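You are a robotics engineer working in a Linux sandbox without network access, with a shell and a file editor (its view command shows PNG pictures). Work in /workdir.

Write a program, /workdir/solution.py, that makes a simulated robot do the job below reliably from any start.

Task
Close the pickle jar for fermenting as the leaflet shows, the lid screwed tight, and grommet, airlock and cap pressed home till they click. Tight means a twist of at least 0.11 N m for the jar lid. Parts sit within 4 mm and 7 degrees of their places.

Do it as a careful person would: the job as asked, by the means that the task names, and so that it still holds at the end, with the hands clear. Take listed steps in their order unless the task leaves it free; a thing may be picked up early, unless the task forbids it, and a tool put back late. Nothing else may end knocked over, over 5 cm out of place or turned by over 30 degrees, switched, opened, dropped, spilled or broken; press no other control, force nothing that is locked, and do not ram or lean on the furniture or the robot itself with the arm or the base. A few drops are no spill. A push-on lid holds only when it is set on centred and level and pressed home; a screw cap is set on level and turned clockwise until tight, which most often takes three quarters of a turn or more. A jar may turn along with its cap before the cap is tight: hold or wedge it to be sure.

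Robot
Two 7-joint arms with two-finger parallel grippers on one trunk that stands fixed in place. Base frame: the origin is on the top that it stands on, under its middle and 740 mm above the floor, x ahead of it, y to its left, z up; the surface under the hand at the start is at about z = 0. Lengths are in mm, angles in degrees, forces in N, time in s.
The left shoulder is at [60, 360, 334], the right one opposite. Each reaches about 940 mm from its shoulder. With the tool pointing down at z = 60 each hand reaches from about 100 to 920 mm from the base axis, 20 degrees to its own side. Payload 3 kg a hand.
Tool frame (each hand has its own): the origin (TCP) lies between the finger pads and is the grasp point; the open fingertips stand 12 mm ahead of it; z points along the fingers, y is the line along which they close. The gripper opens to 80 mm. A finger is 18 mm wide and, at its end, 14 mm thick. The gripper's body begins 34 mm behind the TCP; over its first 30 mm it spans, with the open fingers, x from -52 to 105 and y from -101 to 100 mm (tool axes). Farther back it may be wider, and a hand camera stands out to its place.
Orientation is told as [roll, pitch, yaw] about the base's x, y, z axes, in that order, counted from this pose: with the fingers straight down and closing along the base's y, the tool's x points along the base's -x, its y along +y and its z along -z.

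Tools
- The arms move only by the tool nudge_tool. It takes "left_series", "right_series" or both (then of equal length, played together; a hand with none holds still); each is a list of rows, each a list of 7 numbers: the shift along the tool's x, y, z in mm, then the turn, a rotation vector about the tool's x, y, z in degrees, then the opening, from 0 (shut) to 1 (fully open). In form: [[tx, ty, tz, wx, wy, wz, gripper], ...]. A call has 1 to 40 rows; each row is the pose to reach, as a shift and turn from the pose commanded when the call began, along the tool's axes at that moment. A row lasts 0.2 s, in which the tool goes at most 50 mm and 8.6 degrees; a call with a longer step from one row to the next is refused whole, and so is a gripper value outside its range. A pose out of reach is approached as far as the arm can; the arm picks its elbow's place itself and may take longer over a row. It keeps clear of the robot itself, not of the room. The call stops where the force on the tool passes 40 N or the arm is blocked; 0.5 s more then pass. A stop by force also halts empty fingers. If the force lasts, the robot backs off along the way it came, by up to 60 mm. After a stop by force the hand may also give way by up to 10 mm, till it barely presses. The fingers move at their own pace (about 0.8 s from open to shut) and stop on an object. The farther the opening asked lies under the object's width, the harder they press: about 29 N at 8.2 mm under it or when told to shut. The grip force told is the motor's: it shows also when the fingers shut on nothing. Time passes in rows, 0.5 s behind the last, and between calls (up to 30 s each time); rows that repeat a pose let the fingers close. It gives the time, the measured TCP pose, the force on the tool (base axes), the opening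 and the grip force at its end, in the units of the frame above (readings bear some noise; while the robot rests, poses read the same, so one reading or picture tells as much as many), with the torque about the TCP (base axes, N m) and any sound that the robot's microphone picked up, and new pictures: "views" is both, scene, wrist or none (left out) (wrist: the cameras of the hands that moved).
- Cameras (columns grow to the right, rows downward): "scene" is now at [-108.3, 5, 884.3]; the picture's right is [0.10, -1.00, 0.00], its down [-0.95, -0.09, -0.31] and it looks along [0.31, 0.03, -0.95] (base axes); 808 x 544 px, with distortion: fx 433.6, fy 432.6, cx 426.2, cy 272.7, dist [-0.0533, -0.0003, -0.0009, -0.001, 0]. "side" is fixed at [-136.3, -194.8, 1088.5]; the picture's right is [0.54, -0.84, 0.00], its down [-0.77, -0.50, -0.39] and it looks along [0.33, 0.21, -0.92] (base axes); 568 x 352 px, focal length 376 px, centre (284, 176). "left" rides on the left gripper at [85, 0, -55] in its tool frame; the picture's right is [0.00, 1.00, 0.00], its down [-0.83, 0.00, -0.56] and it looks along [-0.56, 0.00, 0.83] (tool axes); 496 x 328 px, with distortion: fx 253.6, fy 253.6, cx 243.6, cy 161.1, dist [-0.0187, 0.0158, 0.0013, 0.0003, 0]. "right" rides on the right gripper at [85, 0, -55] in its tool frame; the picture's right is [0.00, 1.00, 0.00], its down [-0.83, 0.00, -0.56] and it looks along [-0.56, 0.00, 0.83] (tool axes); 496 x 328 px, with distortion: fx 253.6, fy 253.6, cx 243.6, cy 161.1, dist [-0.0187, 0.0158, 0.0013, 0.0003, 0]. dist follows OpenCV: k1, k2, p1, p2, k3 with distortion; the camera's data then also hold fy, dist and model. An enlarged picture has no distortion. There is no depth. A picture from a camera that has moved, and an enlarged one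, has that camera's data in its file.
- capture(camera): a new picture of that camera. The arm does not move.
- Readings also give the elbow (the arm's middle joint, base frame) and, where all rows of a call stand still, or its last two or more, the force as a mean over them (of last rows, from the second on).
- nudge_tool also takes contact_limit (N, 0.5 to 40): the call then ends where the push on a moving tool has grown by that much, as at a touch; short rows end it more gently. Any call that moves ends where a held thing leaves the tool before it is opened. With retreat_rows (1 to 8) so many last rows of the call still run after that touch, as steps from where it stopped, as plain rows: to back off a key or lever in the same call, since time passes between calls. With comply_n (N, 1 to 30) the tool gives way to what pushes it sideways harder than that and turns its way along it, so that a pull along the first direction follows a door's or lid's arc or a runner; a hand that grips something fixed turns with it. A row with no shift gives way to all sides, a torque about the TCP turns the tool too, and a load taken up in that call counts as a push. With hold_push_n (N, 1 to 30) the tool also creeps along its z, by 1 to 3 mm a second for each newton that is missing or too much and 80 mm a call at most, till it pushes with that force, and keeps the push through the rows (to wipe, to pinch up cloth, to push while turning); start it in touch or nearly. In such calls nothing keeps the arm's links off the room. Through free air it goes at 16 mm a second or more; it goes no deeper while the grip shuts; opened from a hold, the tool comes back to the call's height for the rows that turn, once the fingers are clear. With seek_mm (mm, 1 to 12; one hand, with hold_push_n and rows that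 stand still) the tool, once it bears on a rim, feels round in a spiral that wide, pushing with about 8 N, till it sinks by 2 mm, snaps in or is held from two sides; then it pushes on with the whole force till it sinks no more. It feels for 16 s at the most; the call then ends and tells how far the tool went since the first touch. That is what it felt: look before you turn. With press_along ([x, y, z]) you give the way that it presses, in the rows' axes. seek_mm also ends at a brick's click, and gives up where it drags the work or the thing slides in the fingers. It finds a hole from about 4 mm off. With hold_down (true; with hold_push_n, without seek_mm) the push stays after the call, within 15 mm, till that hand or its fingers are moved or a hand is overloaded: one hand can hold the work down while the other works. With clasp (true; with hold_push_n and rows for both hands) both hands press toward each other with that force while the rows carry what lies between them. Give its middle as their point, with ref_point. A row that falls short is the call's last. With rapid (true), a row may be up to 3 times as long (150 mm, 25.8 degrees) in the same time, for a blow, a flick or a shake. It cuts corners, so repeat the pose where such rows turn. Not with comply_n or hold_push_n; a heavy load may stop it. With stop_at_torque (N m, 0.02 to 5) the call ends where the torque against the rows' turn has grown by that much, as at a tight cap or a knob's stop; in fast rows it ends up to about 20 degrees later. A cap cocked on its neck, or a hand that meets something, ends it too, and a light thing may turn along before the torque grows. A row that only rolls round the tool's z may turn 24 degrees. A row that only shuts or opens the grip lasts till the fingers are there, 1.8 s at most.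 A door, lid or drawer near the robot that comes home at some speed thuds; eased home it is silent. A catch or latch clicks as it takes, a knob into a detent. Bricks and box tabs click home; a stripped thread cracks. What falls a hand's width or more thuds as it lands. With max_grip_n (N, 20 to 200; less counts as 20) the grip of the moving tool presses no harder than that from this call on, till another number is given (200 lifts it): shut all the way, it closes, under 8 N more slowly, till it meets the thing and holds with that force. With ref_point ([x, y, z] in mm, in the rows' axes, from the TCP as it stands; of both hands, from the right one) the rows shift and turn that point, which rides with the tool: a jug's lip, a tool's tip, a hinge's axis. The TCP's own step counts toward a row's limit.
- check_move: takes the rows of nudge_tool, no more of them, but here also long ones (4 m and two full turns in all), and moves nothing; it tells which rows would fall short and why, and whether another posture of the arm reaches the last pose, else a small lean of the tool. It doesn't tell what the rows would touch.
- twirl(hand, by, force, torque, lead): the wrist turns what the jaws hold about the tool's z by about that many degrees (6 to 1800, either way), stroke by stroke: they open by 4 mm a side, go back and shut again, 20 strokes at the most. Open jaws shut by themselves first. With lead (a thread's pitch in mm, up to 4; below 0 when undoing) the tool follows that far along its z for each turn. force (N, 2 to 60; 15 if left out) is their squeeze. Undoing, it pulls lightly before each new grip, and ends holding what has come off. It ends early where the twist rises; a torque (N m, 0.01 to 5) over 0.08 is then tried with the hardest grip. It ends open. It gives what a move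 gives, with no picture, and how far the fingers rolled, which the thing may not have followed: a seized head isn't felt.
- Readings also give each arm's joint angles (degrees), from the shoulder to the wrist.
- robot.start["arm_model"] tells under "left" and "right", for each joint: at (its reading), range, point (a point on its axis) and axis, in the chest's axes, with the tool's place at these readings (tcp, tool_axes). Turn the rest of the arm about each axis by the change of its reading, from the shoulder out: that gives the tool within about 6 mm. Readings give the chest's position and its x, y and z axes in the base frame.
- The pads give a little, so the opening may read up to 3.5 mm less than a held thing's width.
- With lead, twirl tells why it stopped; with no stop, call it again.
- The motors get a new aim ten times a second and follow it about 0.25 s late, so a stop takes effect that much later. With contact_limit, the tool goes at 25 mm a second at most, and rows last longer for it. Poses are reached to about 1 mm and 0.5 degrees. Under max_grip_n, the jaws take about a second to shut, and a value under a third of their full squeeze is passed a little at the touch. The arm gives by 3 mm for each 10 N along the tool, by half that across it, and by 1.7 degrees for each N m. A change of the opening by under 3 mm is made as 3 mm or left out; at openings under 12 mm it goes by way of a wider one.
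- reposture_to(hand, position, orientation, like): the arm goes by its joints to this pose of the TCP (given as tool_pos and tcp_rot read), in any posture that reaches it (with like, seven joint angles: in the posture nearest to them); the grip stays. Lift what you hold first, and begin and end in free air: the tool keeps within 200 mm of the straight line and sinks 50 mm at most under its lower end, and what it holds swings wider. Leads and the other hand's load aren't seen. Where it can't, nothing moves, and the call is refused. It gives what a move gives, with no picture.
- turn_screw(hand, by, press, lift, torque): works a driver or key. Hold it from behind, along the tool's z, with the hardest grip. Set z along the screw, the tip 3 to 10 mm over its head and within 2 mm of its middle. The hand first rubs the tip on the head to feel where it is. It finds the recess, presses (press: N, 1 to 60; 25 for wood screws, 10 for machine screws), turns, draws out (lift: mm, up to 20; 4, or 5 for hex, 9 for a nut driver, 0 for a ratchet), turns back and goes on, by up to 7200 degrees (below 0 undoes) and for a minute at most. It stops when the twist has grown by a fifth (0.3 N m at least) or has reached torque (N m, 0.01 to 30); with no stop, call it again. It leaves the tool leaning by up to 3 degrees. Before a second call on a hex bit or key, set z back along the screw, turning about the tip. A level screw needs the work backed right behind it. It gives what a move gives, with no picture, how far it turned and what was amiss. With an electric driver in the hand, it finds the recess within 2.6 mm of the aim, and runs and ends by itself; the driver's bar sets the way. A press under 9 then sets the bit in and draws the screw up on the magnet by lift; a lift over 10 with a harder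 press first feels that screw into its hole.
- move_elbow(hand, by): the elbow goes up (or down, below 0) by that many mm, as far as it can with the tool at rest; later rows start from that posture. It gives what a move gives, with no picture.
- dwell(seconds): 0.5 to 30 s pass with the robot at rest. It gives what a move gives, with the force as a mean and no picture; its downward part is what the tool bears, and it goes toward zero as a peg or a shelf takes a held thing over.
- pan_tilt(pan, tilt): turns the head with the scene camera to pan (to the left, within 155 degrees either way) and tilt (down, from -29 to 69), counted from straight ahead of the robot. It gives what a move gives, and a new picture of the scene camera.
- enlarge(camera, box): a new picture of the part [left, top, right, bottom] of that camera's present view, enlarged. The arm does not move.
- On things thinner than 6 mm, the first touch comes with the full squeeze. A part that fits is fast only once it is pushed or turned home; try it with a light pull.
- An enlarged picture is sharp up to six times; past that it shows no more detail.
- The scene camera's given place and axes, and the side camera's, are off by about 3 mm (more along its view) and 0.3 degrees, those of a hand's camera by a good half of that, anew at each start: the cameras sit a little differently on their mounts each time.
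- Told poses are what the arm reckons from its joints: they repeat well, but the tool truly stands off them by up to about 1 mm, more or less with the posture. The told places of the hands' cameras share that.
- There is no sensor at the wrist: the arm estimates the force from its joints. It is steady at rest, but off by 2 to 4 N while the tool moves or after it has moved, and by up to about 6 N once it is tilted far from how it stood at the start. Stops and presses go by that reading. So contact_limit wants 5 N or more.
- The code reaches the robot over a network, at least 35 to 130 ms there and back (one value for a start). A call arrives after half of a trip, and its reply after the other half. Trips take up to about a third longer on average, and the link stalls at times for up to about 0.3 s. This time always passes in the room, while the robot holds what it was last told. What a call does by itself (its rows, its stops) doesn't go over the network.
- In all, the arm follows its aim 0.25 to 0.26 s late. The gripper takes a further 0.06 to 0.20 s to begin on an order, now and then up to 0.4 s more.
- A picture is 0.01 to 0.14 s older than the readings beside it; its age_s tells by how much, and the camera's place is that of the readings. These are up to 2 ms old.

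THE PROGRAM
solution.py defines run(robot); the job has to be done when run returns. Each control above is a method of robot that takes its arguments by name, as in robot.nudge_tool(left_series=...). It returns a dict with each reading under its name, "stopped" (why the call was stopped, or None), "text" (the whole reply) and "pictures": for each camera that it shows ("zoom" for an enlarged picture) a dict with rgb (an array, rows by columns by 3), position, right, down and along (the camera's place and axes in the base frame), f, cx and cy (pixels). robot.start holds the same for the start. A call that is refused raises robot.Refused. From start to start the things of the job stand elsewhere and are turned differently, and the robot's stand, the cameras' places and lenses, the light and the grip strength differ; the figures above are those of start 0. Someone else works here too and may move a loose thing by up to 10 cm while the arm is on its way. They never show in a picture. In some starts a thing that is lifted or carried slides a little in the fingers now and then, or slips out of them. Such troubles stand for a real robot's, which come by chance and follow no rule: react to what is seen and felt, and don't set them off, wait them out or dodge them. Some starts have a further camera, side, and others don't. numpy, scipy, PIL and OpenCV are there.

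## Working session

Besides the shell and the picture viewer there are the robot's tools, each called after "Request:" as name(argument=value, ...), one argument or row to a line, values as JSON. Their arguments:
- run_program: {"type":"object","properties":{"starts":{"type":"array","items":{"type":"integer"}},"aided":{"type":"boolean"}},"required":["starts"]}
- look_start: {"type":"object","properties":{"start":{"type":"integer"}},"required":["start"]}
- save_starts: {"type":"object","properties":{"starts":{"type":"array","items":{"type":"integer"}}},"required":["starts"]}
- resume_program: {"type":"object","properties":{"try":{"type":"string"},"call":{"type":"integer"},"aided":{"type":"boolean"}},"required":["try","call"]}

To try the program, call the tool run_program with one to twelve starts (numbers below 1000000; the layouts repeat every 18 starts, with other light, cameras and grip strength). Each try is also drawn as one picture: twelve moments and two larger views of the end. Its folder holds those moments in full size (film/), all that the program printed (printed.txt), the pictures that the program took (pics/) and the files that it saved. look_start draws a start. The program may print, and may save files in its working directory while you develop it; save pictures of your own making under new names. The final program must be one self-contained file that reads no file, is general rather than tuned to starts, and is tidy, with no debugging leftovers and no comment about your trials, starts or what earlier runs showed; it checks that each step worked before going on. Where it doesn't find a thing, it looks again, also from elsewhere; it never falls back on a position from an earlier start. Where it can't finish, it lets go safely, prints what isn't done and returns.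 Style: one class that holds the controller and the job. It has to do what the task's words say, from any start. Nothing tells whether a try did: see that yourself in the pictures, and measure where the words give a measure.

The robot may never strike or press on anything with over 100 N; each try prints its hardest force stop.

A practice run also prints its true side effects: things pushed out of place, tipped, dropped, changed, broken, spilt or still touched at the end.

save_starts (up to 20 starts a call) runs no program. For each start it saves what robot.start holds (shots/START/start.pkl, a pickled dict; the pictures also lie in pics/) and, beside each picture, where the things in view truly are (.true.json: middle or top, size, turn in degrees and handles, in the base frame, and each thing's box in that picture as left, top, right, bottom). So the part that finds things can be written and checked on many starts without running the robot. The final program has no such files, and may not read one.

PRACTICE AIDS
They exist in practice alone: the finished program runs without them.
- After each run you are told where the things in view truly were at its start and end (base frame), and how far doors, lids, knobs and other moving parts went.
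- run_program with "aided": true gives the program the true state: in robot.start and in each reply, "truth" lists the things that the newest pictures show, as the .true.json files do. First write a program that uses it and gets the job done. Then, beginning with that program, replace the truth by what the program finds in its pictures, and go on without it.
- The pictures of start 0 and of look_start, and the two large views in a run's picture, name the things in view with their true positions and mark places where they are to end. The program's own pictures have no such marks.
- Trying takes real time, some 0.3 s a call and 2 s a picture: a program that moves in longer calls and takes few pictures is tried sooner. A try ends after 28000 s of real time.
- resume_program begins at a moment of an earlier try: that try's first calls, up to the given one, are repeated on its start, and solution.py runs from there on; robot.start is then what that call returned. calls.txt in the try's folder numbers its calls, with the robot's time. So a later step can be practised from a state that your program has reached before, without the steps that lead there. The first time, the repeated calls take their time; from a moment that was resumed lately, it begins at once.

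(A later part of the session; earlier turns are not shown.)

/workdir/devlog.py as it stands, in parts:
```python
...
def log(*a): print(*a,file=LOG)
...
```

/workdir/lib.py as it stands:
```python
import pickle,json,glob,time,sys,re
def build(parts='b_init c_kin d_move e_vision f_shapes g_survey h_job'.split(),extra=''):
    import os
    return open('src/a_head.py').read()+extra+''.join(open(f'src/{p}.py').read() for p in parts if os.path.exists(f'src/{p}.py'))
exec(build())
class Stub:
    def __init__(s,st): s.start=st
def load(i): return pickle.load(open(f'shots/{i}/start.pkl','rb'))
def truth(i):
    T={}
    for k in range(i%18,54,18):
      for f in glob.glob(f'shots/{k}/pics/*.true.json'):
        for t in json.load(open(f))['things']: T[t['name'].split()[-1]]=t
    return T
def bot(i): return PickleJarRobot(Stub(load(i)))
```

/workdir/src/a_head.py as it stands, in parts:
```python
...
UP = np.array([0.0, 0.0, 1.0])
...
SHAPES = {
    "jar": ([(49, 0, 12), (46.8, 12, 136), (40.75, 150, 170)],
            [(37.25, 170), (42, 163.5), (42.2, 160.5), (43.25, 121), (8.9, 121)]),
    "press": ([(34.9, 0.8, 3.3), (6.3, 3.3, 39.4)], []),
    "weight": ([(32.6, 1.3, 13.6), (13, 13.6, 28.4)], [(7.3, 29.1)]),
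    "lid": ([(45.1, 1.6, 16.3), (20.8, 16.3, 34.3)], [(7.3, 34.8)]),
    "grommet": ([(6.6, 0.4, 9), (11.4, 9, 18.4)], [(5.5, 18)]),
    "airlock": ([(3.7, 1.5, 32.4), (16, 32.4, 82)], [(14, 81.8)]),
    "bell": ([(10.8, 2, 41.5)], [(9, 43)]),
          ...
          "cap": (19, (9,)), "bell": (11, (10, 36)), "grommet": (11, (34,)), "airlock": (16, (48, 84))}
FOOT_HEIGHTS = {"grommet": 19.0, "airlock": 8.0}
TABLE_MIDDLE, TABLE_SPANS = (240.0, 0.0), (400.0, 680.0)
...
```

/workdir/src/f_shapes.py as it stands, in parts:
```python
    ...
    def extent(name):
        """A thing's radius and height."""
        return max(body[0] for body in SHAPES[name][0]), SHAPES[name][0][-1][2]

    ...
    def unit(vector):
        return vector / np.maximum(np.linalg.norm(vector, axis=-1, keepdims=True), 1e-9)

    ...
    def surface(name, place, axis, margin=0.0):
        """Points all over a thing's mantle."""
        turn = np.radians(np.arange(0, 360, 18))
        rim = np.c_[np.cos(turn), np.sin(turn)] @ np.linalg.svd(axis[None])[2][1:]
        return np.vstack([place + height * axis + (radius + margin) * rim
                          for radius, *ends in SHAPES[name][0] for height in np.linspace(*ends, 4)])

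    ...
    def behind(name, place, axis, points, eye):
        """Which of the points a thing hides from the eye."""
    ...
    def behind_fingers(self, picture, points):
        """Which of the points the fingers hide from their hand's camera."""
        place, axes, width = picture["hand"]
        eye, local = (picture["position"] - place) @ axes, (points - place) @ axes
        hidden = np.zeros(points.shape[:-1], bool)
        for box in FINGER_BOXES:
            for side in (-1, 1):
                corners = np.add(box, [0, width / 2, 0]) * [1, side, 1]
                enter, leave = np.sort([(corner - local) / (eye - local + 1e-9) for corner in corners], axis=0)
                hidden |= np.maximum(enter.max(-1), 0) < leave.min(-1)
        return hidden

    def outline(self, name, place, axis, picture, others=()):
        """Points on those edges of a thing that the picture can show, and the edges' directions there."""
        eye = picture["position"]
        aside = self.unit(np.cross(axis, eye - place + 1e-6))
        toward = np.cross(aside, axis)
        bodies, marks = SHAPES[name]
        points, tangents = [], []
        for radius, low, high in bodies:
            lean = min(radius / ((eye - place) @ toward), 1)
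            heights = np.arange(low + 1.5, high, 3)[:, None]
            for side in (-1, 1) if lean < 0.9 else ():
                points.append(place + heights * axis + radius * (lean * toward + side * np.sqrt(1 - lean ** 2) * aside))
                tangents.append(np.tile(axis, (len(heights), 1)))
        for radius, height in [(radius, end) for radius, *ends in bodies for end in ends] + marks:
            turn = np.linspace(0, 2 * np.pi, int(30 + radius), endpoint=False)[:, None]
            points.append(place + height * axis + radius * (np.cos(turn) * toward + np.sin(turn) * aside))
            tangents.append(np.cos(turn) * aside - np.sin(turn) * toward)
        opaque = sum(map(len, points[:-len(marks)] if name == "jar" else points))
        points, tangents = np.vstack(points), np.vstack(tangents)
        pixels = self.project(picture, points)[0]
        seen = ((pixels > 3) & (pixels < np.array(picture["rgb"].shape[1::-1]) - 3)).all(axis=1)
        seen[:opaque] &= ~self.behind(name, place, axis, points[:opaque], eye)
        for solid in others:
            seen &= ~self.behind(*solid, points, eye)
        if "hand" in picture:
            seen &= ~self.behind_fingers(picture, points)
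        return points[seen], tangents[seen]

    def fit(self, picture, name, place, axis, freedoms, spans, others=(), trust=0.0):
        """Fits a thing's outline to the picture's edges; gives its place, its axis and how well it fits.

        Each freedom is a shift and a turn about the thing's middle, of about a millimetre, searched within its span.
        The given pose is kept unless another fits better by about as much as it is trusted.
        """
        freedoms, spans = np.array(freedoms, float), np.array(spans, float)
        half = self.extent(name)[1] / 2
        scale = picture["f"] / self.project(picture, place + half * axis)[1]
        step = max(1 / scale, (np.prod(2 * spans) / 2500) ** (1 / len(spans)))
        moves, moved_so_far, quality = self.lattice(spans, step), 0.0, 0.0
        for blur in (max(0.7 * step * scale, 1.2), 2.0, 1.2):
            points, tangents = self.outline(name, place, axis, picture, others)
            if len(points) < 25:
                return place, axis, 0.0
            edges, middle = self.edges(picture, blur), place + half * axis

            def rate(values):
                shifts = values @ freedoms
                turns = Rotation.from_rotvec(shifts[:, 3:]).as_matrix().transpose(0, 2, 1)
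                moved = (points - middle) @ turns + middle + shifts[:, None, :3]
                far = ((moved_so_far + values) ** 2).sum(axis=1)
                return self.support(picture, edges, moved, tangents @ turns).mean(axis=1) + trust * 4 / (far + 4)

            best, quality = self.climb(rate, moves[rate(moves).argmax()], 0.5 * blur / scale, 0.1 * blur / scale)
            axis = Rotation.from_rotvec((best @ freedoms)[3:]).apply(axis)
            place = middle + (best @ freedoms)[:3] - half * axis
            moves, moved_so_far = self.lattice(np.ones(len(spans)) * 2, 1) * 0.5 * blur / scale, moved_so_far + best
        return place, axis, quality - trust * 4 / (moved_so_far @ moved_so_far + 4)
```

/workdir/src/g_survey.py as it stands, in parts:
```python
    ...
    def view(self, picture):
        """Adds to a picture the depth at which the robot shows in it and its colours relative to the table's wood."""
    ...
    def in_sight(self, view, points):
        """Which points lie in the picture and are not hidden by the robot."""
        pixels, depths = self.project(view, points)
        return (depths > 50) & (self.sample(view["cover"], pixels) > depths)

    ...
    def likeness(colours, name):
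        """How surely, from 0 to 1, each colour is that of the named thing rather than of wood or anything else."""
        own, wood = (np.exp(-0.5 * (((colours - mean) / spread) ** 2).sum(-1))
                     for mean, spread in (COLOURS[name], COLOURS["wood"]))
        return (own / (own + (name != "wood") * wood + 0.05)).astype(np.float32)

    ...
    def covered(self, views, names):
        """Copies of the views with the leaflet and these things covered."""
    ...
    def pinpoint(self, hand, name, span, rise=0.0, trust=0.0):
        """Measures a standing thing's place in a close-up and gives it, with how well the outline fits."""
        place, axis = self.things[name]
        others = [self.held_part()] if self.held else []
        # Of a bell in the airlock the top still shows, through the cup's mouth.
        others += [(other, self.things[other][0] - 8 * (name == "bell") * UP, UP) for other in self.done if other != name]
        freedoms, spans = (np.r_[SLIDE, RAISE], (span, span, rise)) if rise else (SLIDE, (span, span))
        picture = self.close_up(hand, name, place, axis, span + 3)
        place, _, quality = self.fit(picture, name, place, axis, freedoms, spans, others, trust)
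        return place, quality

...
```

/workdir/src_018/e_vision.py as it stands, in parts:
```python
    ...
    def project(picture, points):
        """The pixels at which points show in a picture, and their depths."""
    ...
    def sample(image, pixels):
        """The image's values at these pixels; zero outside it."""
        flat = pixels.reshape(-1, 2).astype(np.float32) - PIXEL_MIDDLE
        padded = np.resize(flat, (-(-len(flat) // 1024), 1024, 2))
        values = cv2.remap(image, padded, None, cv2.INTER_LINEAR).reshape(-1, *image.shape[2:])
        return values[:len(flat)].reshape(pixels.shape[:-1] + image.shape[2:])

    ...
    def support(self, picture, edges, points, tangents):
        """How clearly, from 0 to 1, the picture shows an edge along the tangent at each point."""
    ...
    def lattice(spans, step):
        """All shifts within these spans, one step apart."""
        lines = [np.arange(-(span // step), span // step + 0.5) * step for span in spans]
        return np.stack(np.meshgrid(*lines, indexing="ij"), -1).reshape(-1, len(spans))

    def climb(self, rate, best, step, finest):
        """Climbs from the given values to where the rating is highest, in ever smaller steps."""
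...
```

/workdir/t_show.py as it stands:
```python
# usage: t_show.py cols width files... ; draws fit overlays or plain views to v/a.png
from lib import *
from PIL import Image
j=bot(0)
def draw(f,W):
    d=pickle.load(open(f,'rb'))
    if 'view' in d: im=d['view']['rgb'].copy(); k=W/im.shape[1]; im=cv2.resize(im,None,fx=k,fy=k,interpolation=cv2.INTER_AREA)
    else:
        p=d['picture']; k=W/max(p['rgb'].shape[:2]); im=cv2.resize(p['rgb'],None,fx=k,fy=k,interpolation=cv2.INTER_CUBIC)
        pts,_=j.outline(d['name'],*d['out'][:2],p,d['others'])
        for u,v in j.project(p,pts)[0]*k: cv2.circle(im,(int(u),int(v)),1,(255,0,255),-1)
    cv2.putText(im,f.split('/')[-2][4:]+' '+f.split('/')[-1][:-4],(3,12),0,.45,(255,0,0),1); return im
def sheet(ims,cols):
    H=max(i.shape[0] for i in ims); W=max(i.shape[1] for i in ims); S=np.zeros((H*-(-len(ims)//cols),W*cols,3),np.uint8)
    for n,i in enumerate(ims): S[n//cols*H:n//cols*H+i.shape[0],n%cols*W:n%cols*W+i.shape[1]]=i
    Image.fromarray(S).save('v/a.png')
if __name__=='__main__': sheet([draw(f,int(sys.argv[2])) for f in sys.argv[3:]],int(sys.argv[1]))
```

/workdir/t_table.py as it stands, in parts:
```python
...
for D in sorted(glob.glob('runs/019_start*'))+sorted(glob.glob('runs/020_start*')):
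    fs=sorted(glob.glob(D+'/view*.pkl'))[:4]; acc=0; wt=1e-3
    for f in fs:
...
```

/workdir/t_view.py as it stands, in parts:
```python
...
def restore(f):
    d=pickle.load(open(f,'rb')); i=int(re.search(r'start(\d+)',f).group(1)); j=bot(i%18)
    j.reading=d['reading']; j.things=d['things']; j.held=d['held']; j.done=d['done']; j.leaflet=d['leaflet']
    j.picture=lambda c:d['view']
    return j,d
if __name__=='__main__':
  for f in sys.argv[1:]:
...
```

View /workdir/v/a.png

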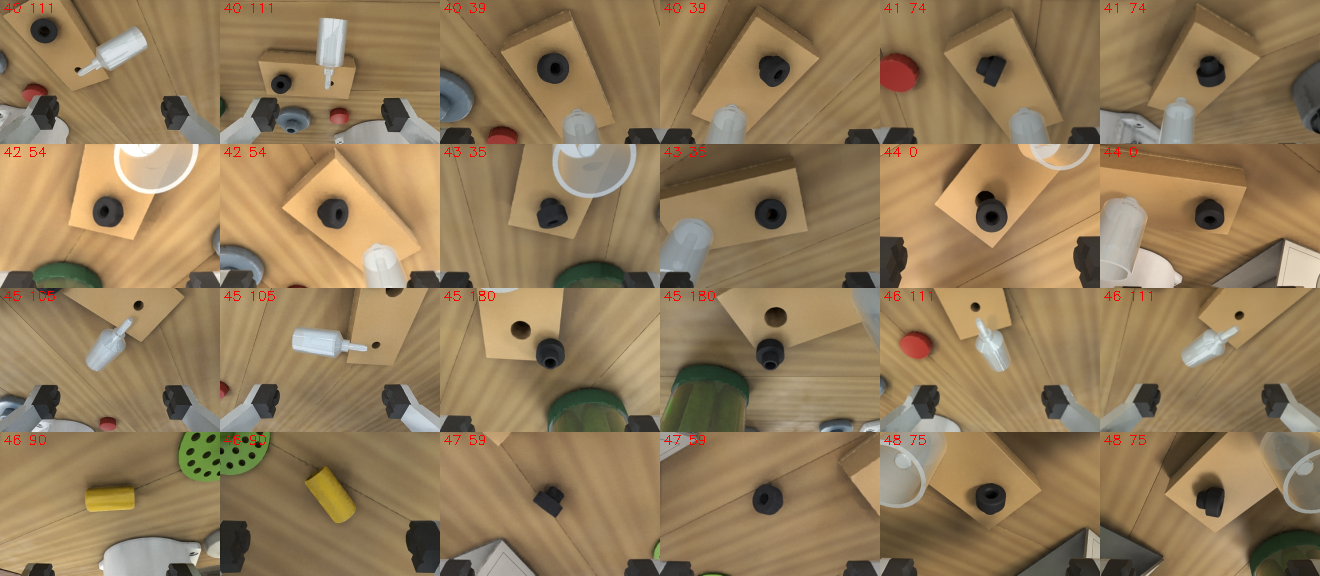

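```bash
cd /workdir; rm -rf src_020; cp -r src src_020; python3 - <<'E'
import re
p='src/f_shapes.py'; s=open(p).read()
i=s.index('    def fit(self')
s=s[:i]+'''    def matcher(self, pictures, edges, name, place, axis, others=()):
        """A function that rates, from 0 to 1, how well the pictures show a thing after each shift and turn."""
        middle = place + self.extent(name)[1] / 2 * axis
        outlines = [self.outline(name, place, axis, picture, others) for picture in pictures]

        def match(moves):
            turns = Rotation.from_rotvec(moves[:, 3:]).as_matrix().transpose(0, 2, 1)
            return np.mean([
                self.support(picture, edge, (points - middle) @ turns + middle + moves[:, None, :3], tangents @ turns)
                .mean(axis=1) if len(points) >= 25 else np.zeros(len(moves))
                for picture, edge, (points, tangents) in zip(pictures, edges, outlines)], axis=0)

        return match

    def fit(self, pictures, name, place, axis, freedoms, spans, others=(), trust=0.0):
        """Fits a thing's outline to the pictures' edges; gives its place, its axis and how well it fits.

        Each freedom is a shift and a turn about the thing's middle, of about a millimetre, searched within its span.
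        The given pose is kept unless another fits better by about as much as it is trusted.
        """
        freedoms, spans = np.array(freedoms, float), np.array(spans, float)
        half = self.extent(name)[1] / 2
        scale = np.mean([picture["f"] / self.project(picture, place + half * axis)[1] for picture in pictures])
        step = max(1 / scale, (np.prod(2 * spans) / 2500) ** (1 / len(spans)))
        moves, moved, quality = self.lattice(spans, step), 0.0, 0.0
        for blur in (max(0.7 * step * scale, 1.2), 2.0, 1.2):
            match = self.matcher(pictures, [self.edges(picture, blur) for picture in pictures], name, place, axis, others)

            def rate(values):
                return match(values @ freedoms) + (trust + 1e-6) * 4 / (((moved + values) ** 2).sum(axis=1) + 4)

            best, quality = self.climb(rate, moves[rate(moves).argmax()], 0.5 * blur / scale, 0.1 * blur / scale)
            middle = place + half * axis + (best @ freedoms)[:3]
            axis = Rotation.from_rotvec((best @ freedoms)[3:]).apply(axis)
            place = middle - half * axis
            moves, moved = self.lattice(np.full(len(spans), 2), 1) * 0.5 * blur / scale, moved + best
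        return place, axis, quality - trust * 4 / (moved @ moved + 4)

    def fit_anyhow(self, pictures, name, centre, others):
        """Fits a part that may lie any way up, with its bulk about this centre."""
        rise = np.linspace(-1, 1, 200)
        turn = np.arange(len(rise)) * np.pi * (3 - np.sqrt(5))
        axes = np.c_[np.sqrt(1 - rise ** 2) * np.cos(turn), np.sqrt(1 - rise ** 2) * np.sin(turn), rise]
        scale = np.mean([picture["f"] / self.project(picture, centre)[1] for picture in pictures])
        edges = [self.edges(picture, 1.3 * scale) for picture in pictures]
        shifts, guesses = self.lattice((6, 6, 6), 2) @ np.eye(6)[:3], []
        for axis in axes:
            place = centre - BULK_HEIGHTS[name] * axis
            ratings = self.matcher(pictures, edges, name, place, axis, others)(shifts)
            guesses.append((ratings.max(), place + shifts[ratings.argmax(), :3], axis))
        fits = []
        for _, place, axis in sorted(guesses, key=lambda guess: -guess[0]):
            if len(fits) < 5 and all(axis @ known < 0.9 for _, known, _ in fits):
                swings = np.c_[np.zeros((2, 3)), np.linalg.svd(axis[None])[2][1:] / max(self.extent(name)[1] / 2, 15)]
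                fits.append(self.fit(pictures, name, place, axis, np.r_[np.eye(6)[:3], swings], (2, 2, 2, 3, 3), others))
        return sorted(fits, key=lambda fit: -fit[2])
'''
open(p,'w').write(s)
p='src/a_head.py'; s=open(p).read()
s=s.replace('FOOT_HEIGHTS = {','BULK_HEIGHTS = {"grommet": 11.5, "airlock": 54.0, "bell": 22.0, "cap": 6.5}\nFOOT_HEIGHTS = {')
open(p,'w').write(s)
p='src/g_survey.py'; s=open(p).read()
s=s.replace('self.fit(picture,','self.fit([picture],')
open(p,'w').write(s)
E
cat > t_drop.py <<'E'
from t_view import *
from t_show import sheet
from multiprocessing import Pool
def data(f):
    ds=[pickle.load(open(g,'rb')) for g in sorted(glob.glob(f.replace('_0.pkl','_?.pkl')))]; V=[]
    for g in sorted(glob.glob(f.rsplit('/',1)[0]+'/view*.pkl')):
        d=pickle.load(open(g,'rb'))
        if any(np.linalg.norm(np.array(d['view']['position'])-x['picture']['position'])<1 for x in ds) and abs(d['truth'].get(ds[0]['name'],{}).get('tilt',-9)-ds[0]['truth'][ds[0]['name']]['tilt'])<3:
            j,d=restore(g); V.append(j.view(d['view']))
    return j,ds,[v for v in V if v]
def one(f):
    j,ds,V=data(f); n=ds[0]['name']; t=ds[-1]['truth'][n]; c=np.array(t['centre']); t0=time.time()
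    P=[d['picture'] for d in ds]; others=[(k,*v) for k,v in ds[0]['things'].items() if k not in(n,'block','grommet')]
    pts=c+[8,-6,5]+j.lattice((50,50,40),2.5); pts=pts[pts[:,2]>0]
    w=np.min([j.likeness(j.sample(v['colour'],j.project(v,pts)[0]),n)*j.in_sight(v,pts) for v in j.covered(V,[o[0] for o in others])],axis=0)
    cen=c+[8,-6,5]
    for _ in range(4):
        k=(w>0.5)*(np.linalg.norm(pts-cen,axis=1)<max(j.extent(n)[1]*.6,28)); cen=pts[k].mean(0) if k.any() else cen
    F=j.fit_anyhow(P,n,cen,others); p,a,q=F[0]
    ims=[]
    for pic in P:
        im=pic['rgb'].copy(); px=j.project(pic,j.outline(n,p,a,pic,others)[0])[0]
        for u,v in px: cv2.circle(im,(int(u),int(v)),1,(255,0,255),-1)
        m=px.mean(0); r=np.abs(px-m).max()*1.3; ims.append(cv2.resize(cv2.getRectSubPix(im,(int(2*r),int(2*r)),tuple(m)),(150,150),interpolation=cv2.INTER_AREA))
    print(f[14:16],n[:4],len(V),'vol %4.1f'%(k.sum()*2.5**3/1000),'hull',np.round(cen-(p+BULK_HEIGHTS[n]*a)).astype(int),'err',np.round(p+a*t['size'][2]/2*0+a*j.extent(n)[1]/2-c,1),'tilt',t['tilt'],'|',' '.join('%d:%.2f'%(np.degrees(np.arccos(x[1][2])),x[2]) for x in F[:4]),'%.0fs'%(time.time()-t0),flush=True)
    return ims
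if __name__=='__main__':
    fs=[]
    for f in sorted(glob.glob(sys.argv[1]+'/drop_*_0.pkl')):
        d=pickle.load(open(f,'rb')); t=d['truth'][d['name']]
        if t['tilt']>5 or f[14:16] in('44','50'): fs.append(f)
    sheet(sum(Pool(2).map(one,fs,1),[]),8)
E
OMP_NUM_THREADS=1 timeout 560 python3 t_drop.py 'runs/020_*'
```

```text
40 grom 2 vol 14.2 hull [ 1 -2 -4] err [ 0.8 -0.5 -1.6] tilt 39 | 30:0.69 43:0.66 22:0.65 29:0.64 4s
40 airl 2 vol 81.9 hull [-3  0  1] err [ 0.1  0.2 -1. ] tilt 111 | 111:0.46 69:0.44 127:0.31 41:0.22 6s
41 grom 2 vol 11.3 hull [ 1  0 -3] err [-4.5  1.  -0.8] tilt 74 | 47:0.49 35:0.47 18:0.47 37:0.45 4s
42 grom 2 vol 10.2 hull [ 0  0 -2] err [-0.1 -0.5 -0.9] tilt 54 | 50:0.65 18:0.64 26:0.63 23:0.62 4s
43 grom 2 vol  9.5 hull [ 1  0 -3] err [-0.5 -1.2  0.5] tilt 35 | 34:0.64 14:0.59 25:0.57 24:0.54 4s
44 bell 2 vol 24.9 hull [1 2 1] err [ 1.3 -0.7  1.5] tilt 0 | 179:0.68 179:0.68 0:0.63 0:0.63 5s
44 cap 2 vol 24.3 hull [-6  2 10] err [ 0.4 -0.5 -0.9] tilt 0 | 178:0.71 1:0.71 41:0.59 148:0.57 4s
44 grom 2 vol  9.2 hull [-1  0 -2] err [ 1.   0.7 -0.4] tilt 0 | 1:0.68 12:0.59 34:0.57 38:0.54 4s
45 airl 2 vol 93.4 hull [2 2 3] err [ 0.1  0.  -1.2] tilt 105 | 105:0.35 73:0.32 56:0.28 51:0.27 7s
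45 grom 2 vol 13.8 hull [-1  0 -4] err [-1.7  2.2 -7.2] tilt 180 | 38:0.69 39:0.68 5:0.67 38:0.66 4s
46 bell 2 vol 21.8 hull [0 1 1] err [-1.4 -1.1  0.2] tilt 90 | 85:0.49 91:0.46 98:0.46 96:0.44 5s
46 airl 2 vol 68.7 hull [ 0 -1  0] err [ 0.5 -0.6 -0.5] tilt 111 | 110:0.37 67:0.35 73:0.21 109:0.18 7s
47 grom 2 vol  7.2 hull [ 0 -2  4] err [ 0.2  3.  -5.4] tilt 59 | 27:0.53 22:0.50 35:0.49 27:0.47 4s
48 grom 2 vol 11.5 hull [ 1  2 -5] err [0.4 0.1 0.8] tilt 75 | 73:0.63 32:0.54 39:0.53 29:0.50 4s
50 bell 1 vol 38.4 hull [-4 -2 -6] err [7.3 0.8 6.9] tilt 0 | 140:0.70 178:0.69 6:0.60 5:0.60 2s
50 airl 2 vol 66.6 hull [-3 -5 -6] err [ 0.2 -0.1  0.2] tilt 1 | 0:0.56 0:0.56 179:0.35 88:0.22 7s
50 cap 2 vol 28.9 hull [2 2 7] err [ 0.5  0.  -0.7] tilt 0 | 178:0.71 1:0.70 37:0.55 143:0.55 4s
50 grom 2 vol  8.5 hull [ 0  0 -1] err [ 0.5  0.6 -0.9] tilt 0 | 3:0.77 24:0.63 28:0.63 45:0.61 4s
```

```bash
cd /workdir; python3 - <<'E'
from t_show import *
ims=[]
for s,n in ((47,'grommet'),(41,'grommet'),(48,'grommet'),(45,'grommet'),(46,'bell'),(45,'airlock')):
  for k in (0,1):
    d=pickle.load(open(f'runs/020_start{s}/drop_{n}_{k}.pkl','rb')); t=d['truth'][n]; p=d['picture']; m,z=j.project(p,np.array(t['centre'])); r=(max(t['size'])*.5+5)*p['f']/z
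    im=cv2.resize(cv2.getRectSubPix(p['rgb'],(int(2*r),int(2*r)),tuple(m)),(300,300),interpolation=cv2.INTER_CUBIC)
    if n=='grommet': im=(255*np.clip(im/150,0,1)**.6).astype(np.uint8)
    ims.append(im)
sheet(ims,4)
E
```

```text
(no output)
```

View /workdir/v/a.png

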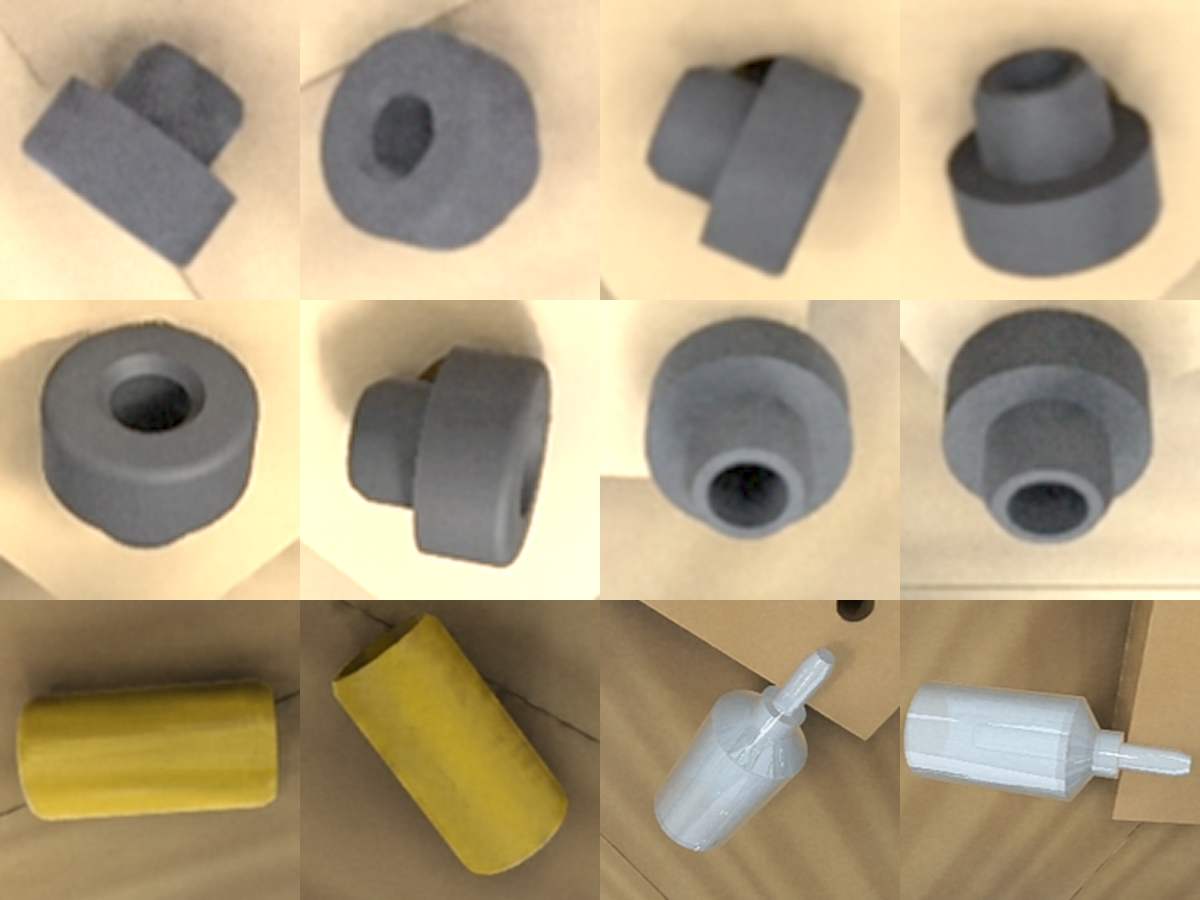

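```bash
cd /workdir; python3 - <<'E'
p='src/f_shapes.py'; s=open(p).read()
s=s.replace('''        seen[:opaque] &= ~self.behind(name, place, axis, points[:opaque], eye)
''','''        beyond = points + 0.6 * (points - eye) * picture.get("silhouette", False)
        seen[:opaque] &= ~self.behind(name, place, axis, beyond[:opaque], eye)
''')
s=s.replace('''        rise = np.linspace(-1, 1, 200)
''','''        pictures = [dict(picture, silhouette=True) for picture in pictures]
        rise = np.linspace(-1, 1, 200)
''')
open(p,'w').write(s)
p='src/a_head.py'; s=open(p).read()
s=s.replace('"airlock": ([(3.7, 1.5, 32.4), (16, 32.4, 82)]','"airlock": ([(3.7, 1.5, 19), (6.7, 19, 25), (16, 32.4, 82)]')
open(p,'w').write(s)
E
OMP_NUM_THREADS=1 timeout 560 python3 t_drop.py 'runs/020_*' | sort -k2,2
```

```text
40 airl 2 vol 81.9 hull [-3  0  1] err [-0.   0.1 -1.3] tilt 111 | 110:0.40 92:0.32 132:0.28 77:0.27 7s
45 airl 2 vol 93.4 hull [2 2 3] err [-0.5  0.2 -0.8] tilt 105 | 107:0.46 144:0.40 72:0.39 54:0.29 7s
46 airl 2 vol 68.7 hull [ 0 -1  0] err [ 0.5 -1.  -0.8] tilt 111 | 109:0.53 109:0.53 67:0.45 42:0.22 6s
50 airl 2 vol 66.6 hull [-3 -5 -6] err [ 0.1 -0.2  0.1] tilt 1 | 0:0.53 0:0.53 179:0.35 155:0.21 6s
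44 bell 2 vol 24.9 hull [1 2 1] err [ 1.2 -0.7 -0.4] tilt 0 | 0:0.73 0:0.73 179:0.73 150:0.39 4s
46 bell 2 vol 21.8 hull [ 1  1 -2] err [-2.2 -1.6  3.1] tilt 90 | 98:0.52 91:0.48 98:0.46 43:0.37 4s
50 bell 1 vol 38.4 hull [ 5  0 -2] err [-0.9 -0.7  2.6] tilt 0 | 177:0.79 2:0.79 39:0.62 73:0.52 2s
44 cap 2 vol 24.3 hull [-6  2 11] err [ 0.5 -0.5 -1.2] tilt 0 | 178:0.70 2:0.70 39:0.66 140:0.64 3s
50 cap 2 vol 28.9 hull [2 2 7] err [ 0.4  0.  -0.9] tilt 0 | 179:0.73 0:0.73 39:0.63 50:0.62 3s
40 grom 2 vol 14.2 hull [ 0 -1 -2] err [ 2.1 -1.7 -3.1] tilt 39 | 26:0.72 148:0.70 17:0.69 35:0.69 4s
41 grom 2 vol 11.3 hull [-1  1 -4] err [ 1.  -0.6  1.2] tilt 74 | 82:0.58 35:0.56 117:0.55 144:0.54 4s
42 grom 2 vol 10.2 hull [ 0  0 -2] err [-0.2 -0.6 -0.9] tilt 54 | 51:0.79 161:0.75 27:0.75 7:0.74 3s
43 grom 2 vol  9.5 hull [ 1  0 -3] err [-0.3 -1.1 -0.1] tilt 35 | 32:0.76 9:0.68 18:0.62 141:0.60 3s
44 grom 2 vol  9.2 hull [-1 -1 -2] err [ 1.   0.9 -0.3] tilt 0 | 2:0.78 160:0.66 29:0.63 130:0.56 4s
45 grom 2 vol 13.8 hull [-2  1 -6] err [-0.1  0.1 -0.8] tilt 180 | 178:0.78 38:0.75 37:0.72 151:0.72 4s
47 grom 2 vol  7.2 hull [0 0 0] err [-0.5 -0.  -0.9] tilt 59 | 55:0.70 9:0.56 43:0.49 43:0.45 3s
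48 grom 2 vol 11.5 hull [ 0  1 -4] err [-1.2 -0.2  2.4] tilt 75 | 174:0.60 153:0.58 33:0.58 5:0.57 3s
50 grom 2 vol  8.5 hull [0 0 0] err [ 0.2  0.7 -1.3] tilt 0 | 0:0.85 37:0.78 178:0.76 150:0.74 3s
```

```bash
cd /workdir; cat > t_drop2.py <<'E'
from t_drop import *
from scipy.optimize import minimize
ZOOM=int(sys.argv[2])
def overlap(j,views,name,centre,axis):
    turn=np.radians(np.arange(0,360,15)); rim=np.c_[np.cos(turn),np.sin(turn)]@np.linalg.svd(axis[None])[2][1:]
    bodies=np.array([[centre+(h-BULK_HEIGHTS[name])*axis+r*rim for h in ends] for r,*ends in SHAPES[name][0]]).reshape(len(SHAPES[name][0]),-1,3)
    out=[]
    for v in views:
        m=np.zeros(v['own'].shape,np.uint8)
        for px in j.project(v,bodies)[0]: cv2.fillConvexPoly(m,cv2.convexHull((((px-v['corner'])*v['gain']-.5)*16).astype(np.int32)),255,cv2.LINE_AA,4)
        m=m*v['seen']/255; both=(m*v['own']).sum(); out.append(both/(m.sum()+v['own'].sum()-both+1))
    return np.mean(out)
def one(f):
    j,ds,V=data(f); n=ds[0]['name']; t=ds[-1]['truth'][n]; c=np.array(t['centre']); t0=time.time()
    others=[k for k in ds[0]['things'] if k not in(n,'block','grommet')]
    if ZOOM:
        Z=[]
        for v,d in zip(V,ds):
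            r,g,b=np.moveaxis(np.log(v['rgb'].astype(np.float32)+6),-1,0); off=(np.dstack([r-g,b-g,g])-v['colour'])[0,0]
            r,g,b=np.moveaxis(np.log(d['picture']['rgb'].astype(np.float32)+6),-1,0)
            Z.append(dict(d['picture'],colour=np.dstack([r-g,b-g,g])-off,cover=np.full(r.shape,1e4,np.float32)))
        V=Z
    V=j.covered(V,others)
    pts=c+[8,-6,5]+j.lattice((50,50,40),2.5); pts=pts[pts[:,2]>0]
    w=np.min([j.likeness(j.sample(v['colour'],j.project(v,pts)[0]),n)*j.in_sight(v,pts) for v in V],axis=0)
    cen=c+[8,-6,5]
    for _ in range(4):
        k=(w>0.5)*(np.linalg.norm(pts-cen,axis=1)<max(j.extent(n)[1]*.6,28)); cen=pts[k].mean(0) if k.any() else cen
    R=np.hypot(j.extent(n)[0],BULK_HEIGHTS[n])+8
    for v in V:
        m,z=j.project(v,cen); r=R*v['f']/z*1.15; v['corner']=m-r; v['gain']=48/r
        px=np.dstack(np.meshgrid(np.arange(96)+.5,np.arange(96)+.5))/v['gain']+v['corner']
        v['seen']=(j.sample(v['cover'],px)>z).astype(np.float32); v['own']=j.likeness(j.sample(v['colour'],px),n)*v['seen']
    rise=np.linspace(-1,1,120); turn=np.arange(len(rise))*np.pi*(3-np.sqrt(5)); axes=np.c_[np.sqrt(1-rise**2)*np.cos(turn),np.sqrt(1-rise**2)*np.sin(turn),rise]
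    F=[];tried=[]
    for a in sorted(axes,key=lambda a:-overlap(j,V,n,cen,a)):
        if len(tried)<10 and all(a@b<.75 for b in tried):
            tried.append(a); B=np.linalg.svd(a[None])[2][1:]/15
            pose=lambda x:(cen+x[:3],j.unit(a+x[3:]@B))
            r=minimize(lambda x:-overlap(j,V,n,*pose(x)),np.zeros(5),method='Nelder-Mead',options=dict(initial_simplex=np.r_[np.zeros((1,5)),3*np.eye(5)],xatol=.15,fatol=1e-3))
            F.append((*pose(r.x),-r.fun))
    F.sort(key=lambda x:-x[2]); p,a,q=F[0]; p=p-BULK_HEIGHTS[n]*a
    G=[F[0]]+[x for x in F if x[1]@a<.9][:2]
    print(f[14:16],n[:4],len(V),'err',np.round(p+a*j.extent(n)[1]/2-c,1),'tilt',t['tilt'],'|',' '.join('%d:%.2f'%(np.degrees(np.arccos(x[1][2])),x[2]) for x in G),'%.0fs'%(time.time()-t0),flush=True)
    return [np.dstack([(255*v['own']).astype(np.uint8)]*2+[(128*(1-v['seen'])).astype(np.uint8)]) for v in V]
if __name__=='__main__':
    fs=[]
    for f in sorted(glob.glob(sys.argv[1]+'/drop_*_0.pkl')):
        d=pickle.load(open(f,'rb')); t=d['truth'][d['name']]
        if t['tilt']>5 or f[14:16] in('44',): fs.append(f)
    sheet(sum(Pool(2).map(one,fs,1),[]),10)
E
for z in 0 1; do OMP_NUM_THREADS=1 timeout 280 python3 t_drop2.py 'runs/020_*' $z | sort -k2,2; echo; done
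```

```text
40 airl 2 err [-1.3 -0.6 -3.1] tilt 111 | 112:0.82 42:0.68 42:0.68 0s
45 airl 2 err [ 0.4  0.6 -0.3] tilt 105 | 107:0.80 52:0.72 70:0.71 0s
46 airl 2 err [ 0.3 -3.  -2.5] tilt 111 | 113:0.81 65:0.74 65:0.74 0s
44 bell 2 err [ 1.4 -0.1 -0.5] tilt 0 | 1:0.70 178:0.70 178:0.70 0s
46 bell 2 err [-1.3 -0.8  0.2] tilt 90 | 89:0.75 90:0.75 90:0.75 0s
44 cap 2 err [ 0.5 -0.6  1.9] tilt 0 | 160:0.72 19:0.72 18:0.72 0s
40 grom 2 err [ 0.8 -0.7 -1.8] tilt 39 | 33:0.80 148:0.79 149:0.79 0s
41 grom 2 err [ 0.1  0.2 -0.7] tilt 74 | 74:0.82 77:0.77 105:0.76 0s
42 grom 2 err [-0.4 -0.8 -2.2] tilt 54 | 47:0.80 9:0.80 161:0.80 0s
43 grom 2 err [ 0.1 -1.2 -1.2] tilt 35 | 32:0.81 68:0.80 117:0.79 0s
44 grom 2 err [ 0.5  0.6 -1.7] tilt 0 | 1:0.75 42:0.74 137:0.74 0s
45 grom 2 err [-0.2  0.2 -1.3] tilt 180 | 175:0.75 41:0.74 30:0.74 0s
47 grom 2 err [-0.8 -0.1 -2. ] tilt 59 | 55:0.81 100:0.79 96:0.79 0s
48 grom 2 err [ 1.2 -0.1  0.1] tilt 75 | 89:0.78 147:0.77 30:0.76 0s

40 airl 2 err [-1.4 -0.6 -3.6] tilt 111 | 111:0.82 55:0.68 50:0.68 0s
45 airl 2 err [-0.2 -1.  -3.3] tilt 105 | 105:0.80 53:0.72 54:0.72 0s
46 airl 2 err [ 0.5 -2.8 -2.9] tilt 111 | 113:0.81 65:0.73 66:0.73 0s
44 bell 2 err [ 1.3 -0.2 -0.9] tilt 0 | 1:0.71 178:0.71 178:0.71 0s
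46 bell 2 err [-0.6  0.8 -0. ] tilt 90 | 89:0.76 90:0.76 89:0.76 0s
44 cap 2 err [ 0.4 -0.4 -1.2] tilt 0 | 4:0.74 173:0.74 137:0.73 0s
40 grom 2 err [ 0.6 -0.2 -1.1] tilt 39 | 36:0.82 42:0.82 30:0.82 0s
41 grom 2 err [ 0.2  0.3 -0.6] tilt 74 | 73:0.84 78:0.78 104:0.77 0s
42 grom 2 err [ 3.4 -2.5  3.7] tilt 54 | 143:0.83 49:0.82 28:0.82 0s
43 grom 2 err [-0.3 -1.4 -0.1] tilt 35 | 37:0.82 69:0.81 111:0.79 0s
44 grom 2 err [ 1.   0.6 -1. ] tilt 0 | 5:0.74 137:0.73 38:0.73 0s
45 grom 2 err [-0.  -0.  -0.9] tilt 180 | 173:0.79 38:0.79 31:0.78 0s
47 grom 2 err [-0.7 -0.1 -1.4] tilt 59 | 58:0.84 99:0.80 96:0.80 0s
48 grom 2 err [1.  0.1 0.2] tilt 75 | 88:0.80 135:0.77 137:0.77 0s
```

```bash
cd /workdir; sed -e 's/,255,cv2.LINE_AA,4)/,255,cv2.LINE_8,4)/' -e "s/v\['own'\]=j.likeness(j.sample(v\['colour'\],px),n)\*v\['seen'\]/v['own']=j.likeness(j.sample(v['colour'],px),n)*v['seen']; v['own']=np.clip(v['own']*2.5-.5,0,1)/" -e 's/48\/r/64\/r/; s/arange(96)/arange(128)/g' t_drop2.py > t_drop3.py; for z in 1 0; do OMP_NUM_THREADS=1 timeout 280 python3 t_drop3.py 'runs/020_*' $z | sort -k2,2; echo; done
```

```text
40 airl 2 err [-0.7 -0.3 -2.3] tilt 111 | 108:0.91 58:0.74 51:0.74 0s
45 airl 2 err [ 0.2  0.  -1. ] tilt 105 | 105:0.89 55:0.79 77:0.75 0s
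46 airl 2 err [ 0.2 -1.  -1.1] tilt 111 | 111:0.90 67:0.80 68:0.78 0s
44 bell 2 err [ 1.4 -0.5  1.4] tilt 0 | 178:0.96 0:0.95 1:0.95 0s
46 bell 2 err [-1.5 -1.2 -0. ] tilt 90 | 91:0.93 90:0.93 89:0.93 0s
44 cap 2 err [ 0.2 -0.3 -1. ] tilt 0 | 1:0.89 174:0.89 44:0.88 0s
40 grom 2 err [ 0.8 -0.1 -1.2] tilt 39 | 33:0.92 32:0.90 56:0.89 0s
41 grom 2 err [ 0.3  0.3 -0.4] tilt 74 | 73:0.94 79:0.85 99:0.84 0s
42 grom 2 err [-0.5 -0.5 -1.4] tilt 54 | 51:0.94 8:0.92 140:0.92 0s
43 grom 2 err [ 0.  -1.3 -0.4] tilt 35 | 34:0.91 70:0.89 116:0.87 0s
44 grom 2 err [ 0.8  0.4 -1.2] tilt 0 | 1:0.88 138:0.86 138:0.86 0s
45 grom 2 err [ 0.1  0.1 -0.8] tilt 180 | 175:0.92 5:0.90 4:0.90 0s
47 grom 2 err [-0.7 -0.  -1.5] tilt 59 | 56:0.94 98:0.88 102:0.88 0s
48 grom 2 err [ 0.9 -0.   0.2] tilt 75 | 88:0.90 137:0.89 135:0.88 0s

40 airl 2 err [-1.1 -0.5 -2.6] tilt 111 | 112:0.92 44:0.74 53:0.74 0s
45 airl 2 err [-0.7 -0.8 -0.8] tilt 105 | 107:0.90 56:0.79 54:0.79 0s
46 airl 2 err [ 0.4 -0.5 -0.2] tilt 111 | 111:0.90 67:0.81 66:0.80 0s
44 bell 2 err [ 1.2 -0.5  2.1] tilt 0 | 178:0.95 2:0.95 0:0.95 0s
46 bell 2 err [-0.5  1.3  0. ] tilt 90 | 89:0.92 89:0.92 88:0.92 0s
44 cap 2 err [ 0.8 -0.6  1.2] tilt 0 | 14:0.86 161:0.86 141:0.85 0s
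40 grom 2 err [ 0.6  0.1 -0.6] tilt 39 | 38:0.90 28:0.88 134:0.88 0s
41 grom 2 err [ 0.5 -0.1 -0.4] tilt 74 | 76:0.92 78:0.86 101:0.84 0s
42 grom 2 err [-0.3 -0.8 -2.1] tilt 54 | 48:0.90 13:0.90 160:0.89 0s
43 grom 2 err [ 0.  -1.2 -0.6] tilt 35 | 33:0.91 71:0.88 117:0.88 0s
44 grom 2 err [ 0.8  0.7 -1.3] tilt 0 | 1:0.86 139:0.84 139:0.84 0s
45 grom 2 err [ 0.   0.2 -0.9] tilt 180 | 176:0.89 12:0.86 27:0.86 0s
47 grom 2 err [-0.8 -0.  -2.1] tilt 59 | 52:0.90 107:0.87 14:0.87 0s
48 grom 2 err [-2.1  0.7  0.5] tilt 75 | 147:0.89 90:0.88 66:0.88 0s
```

```bash
cd /workdir; python3 - <<'E'
from t_show import *
ims=[]
def add(p,c,lab):
    m,z=j.project(p,np.array(c,float)); r=30*p['f']/z
    if z<0 or z>330 or (m<r*.6).any() or (m>np.array(p['rgb'].shape[1::-1])-r*.6).any(): return
    im=cv2.resize(cv2.getRectSubPix(p['rgb'],(int(2*r),int(2*r)),tuple(m)),(160,160),interpolation=cv2.INTER_CUBIC); cv2.putText(im,lab,(3,12),0,.45,(0,0,255),1); ims.append(im)
for f in sorted(glob.glob('runs/019_start29/*.pkl')):
    d=pickle.load(open(f,'rb')); t=d['truth'].get('cap')
    if t and t['tilt']>150 and len(ims)<8: add(d.get('view') or d['picture'],t['centre'],f[17:24]+' %d'%t['tilt'])
for f in sorted(glob.glob('runs/020_start4[0-5]/drop_cap_?.pkl'))[:8]+sorted(glob.glob('runs/020_start4*/drop_bell_1.pkl'))[:8]:
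    d=pickle.load(open(f,'rb')); t=d['truth'][d['name']]; add(d['picture'],t['centre'],f[14:16]+' %d'%t['tilt'])
sheet(ims,8)
E
```

```text
(no output)
```

View /workdir/v/a.png

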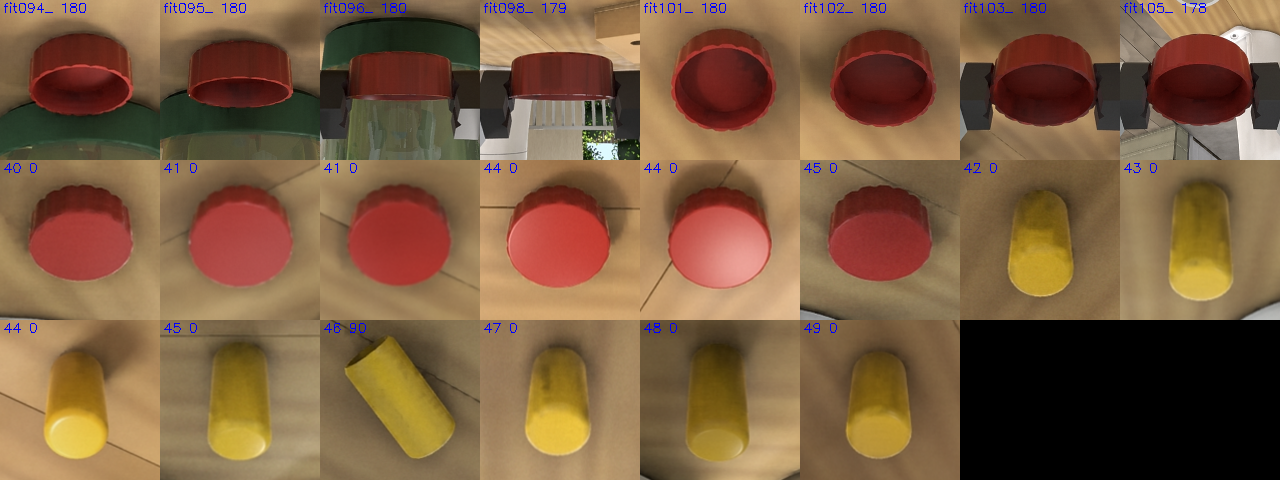

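```bash
cd /workdir
diff -rq src src_020
```

```text
Files src/a_head.py and src_020/a_head.py differ
Files src/f_shapes.py and src_020/f_shapes.py differ
Files src/g_survey.py and src_020/g_survey.py differ
```

```bash
cd /workdir; python3 - <<'E'
from t_show import *
def test(p,n,c,axis):
    R,H=j.extent(n); red=np.log(p['rgb'][...,0].astype(np.float32)+6); B=np.linalg.svd(axis[None])[2][1:]; out=[]
    g=j.lattice((1,1),.125); g=g[np.linalg.norm(g,axis=1)<=1]@B*(R-3)
    S=j.surface(n,c-H/2*axis,axis); S=S[~j.behind(n,c-H/2*axis,axis,S,p['position'])]; S=S+.2*(c-S)
    body=j.sample(red,j.project(p,S)[0])
    for s in (1,-1):
        e=c+s*H/2*axis; f=j.unit(p['position']-e)@(s*axis)
        if f>.15:
            v=j.sample(red,j.project(p,e+g)[0]); out.append('f%.1f lo-med %.2f lo-hi %.2f sd %.2f'%(f,np.percentile(v,25)-np.median(body),np.percentile(v,25)-np.percentile(np.r_[body,v],95),v.std()))
    return out
for k in (94,101,102):
    d=pickle.load(open(f'runs/019_start29/fit{k:03d}_cap.pkl','rb')); print('INV',test(d['picture'],'cap',np.array(d['truth']['cap']['centre']),UP))
R={}
for f in sorted(glob.glob('runs/020_*/drop_[cb]*.pkl')):
    d=pickle.load(open(f,'rb')); n=d['name']; t=d['truth'][n]
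    if t['tilt']<5: R.setdefault(n,[]).extend([[float(x) for x in o.split()[2::2]] for o in test(d['picture'],n,np.array(t['centre']),UP)])
    else:
        a=np.radians(t['yaw']); print('lying',[test(d['picture'],n,np.array(t['centre']),ax) for ax in (np.array([-np.sin(a),np.cos(a),0]),np.array([np.cos(a),np.sin(a),0]))])
for n in R: print(n,np.min(R[n],0),np.max(R[n],0))
E
```

```text
INV ['f0.5 lo-med -0.30 lo-hi -0.52 sd 0.19']
INV ['f0.8 lo-med -0.21 lo-hi -0.38 sd 0.16']
INV ['f0.7 lo-med -0.20 lo-hi -0.29 sd 0.10']
lying [[], ['f0.6 lo-med -0.56 lo-hi -0.71 sd 0.17']]
lying [[], []]
cap [ 0.   -0.22  0.01] [ 0.09 -0.03  0.11]
bell [ 0.16 -0.12  0.01] [ 0.48 -0.01  0.05]
```

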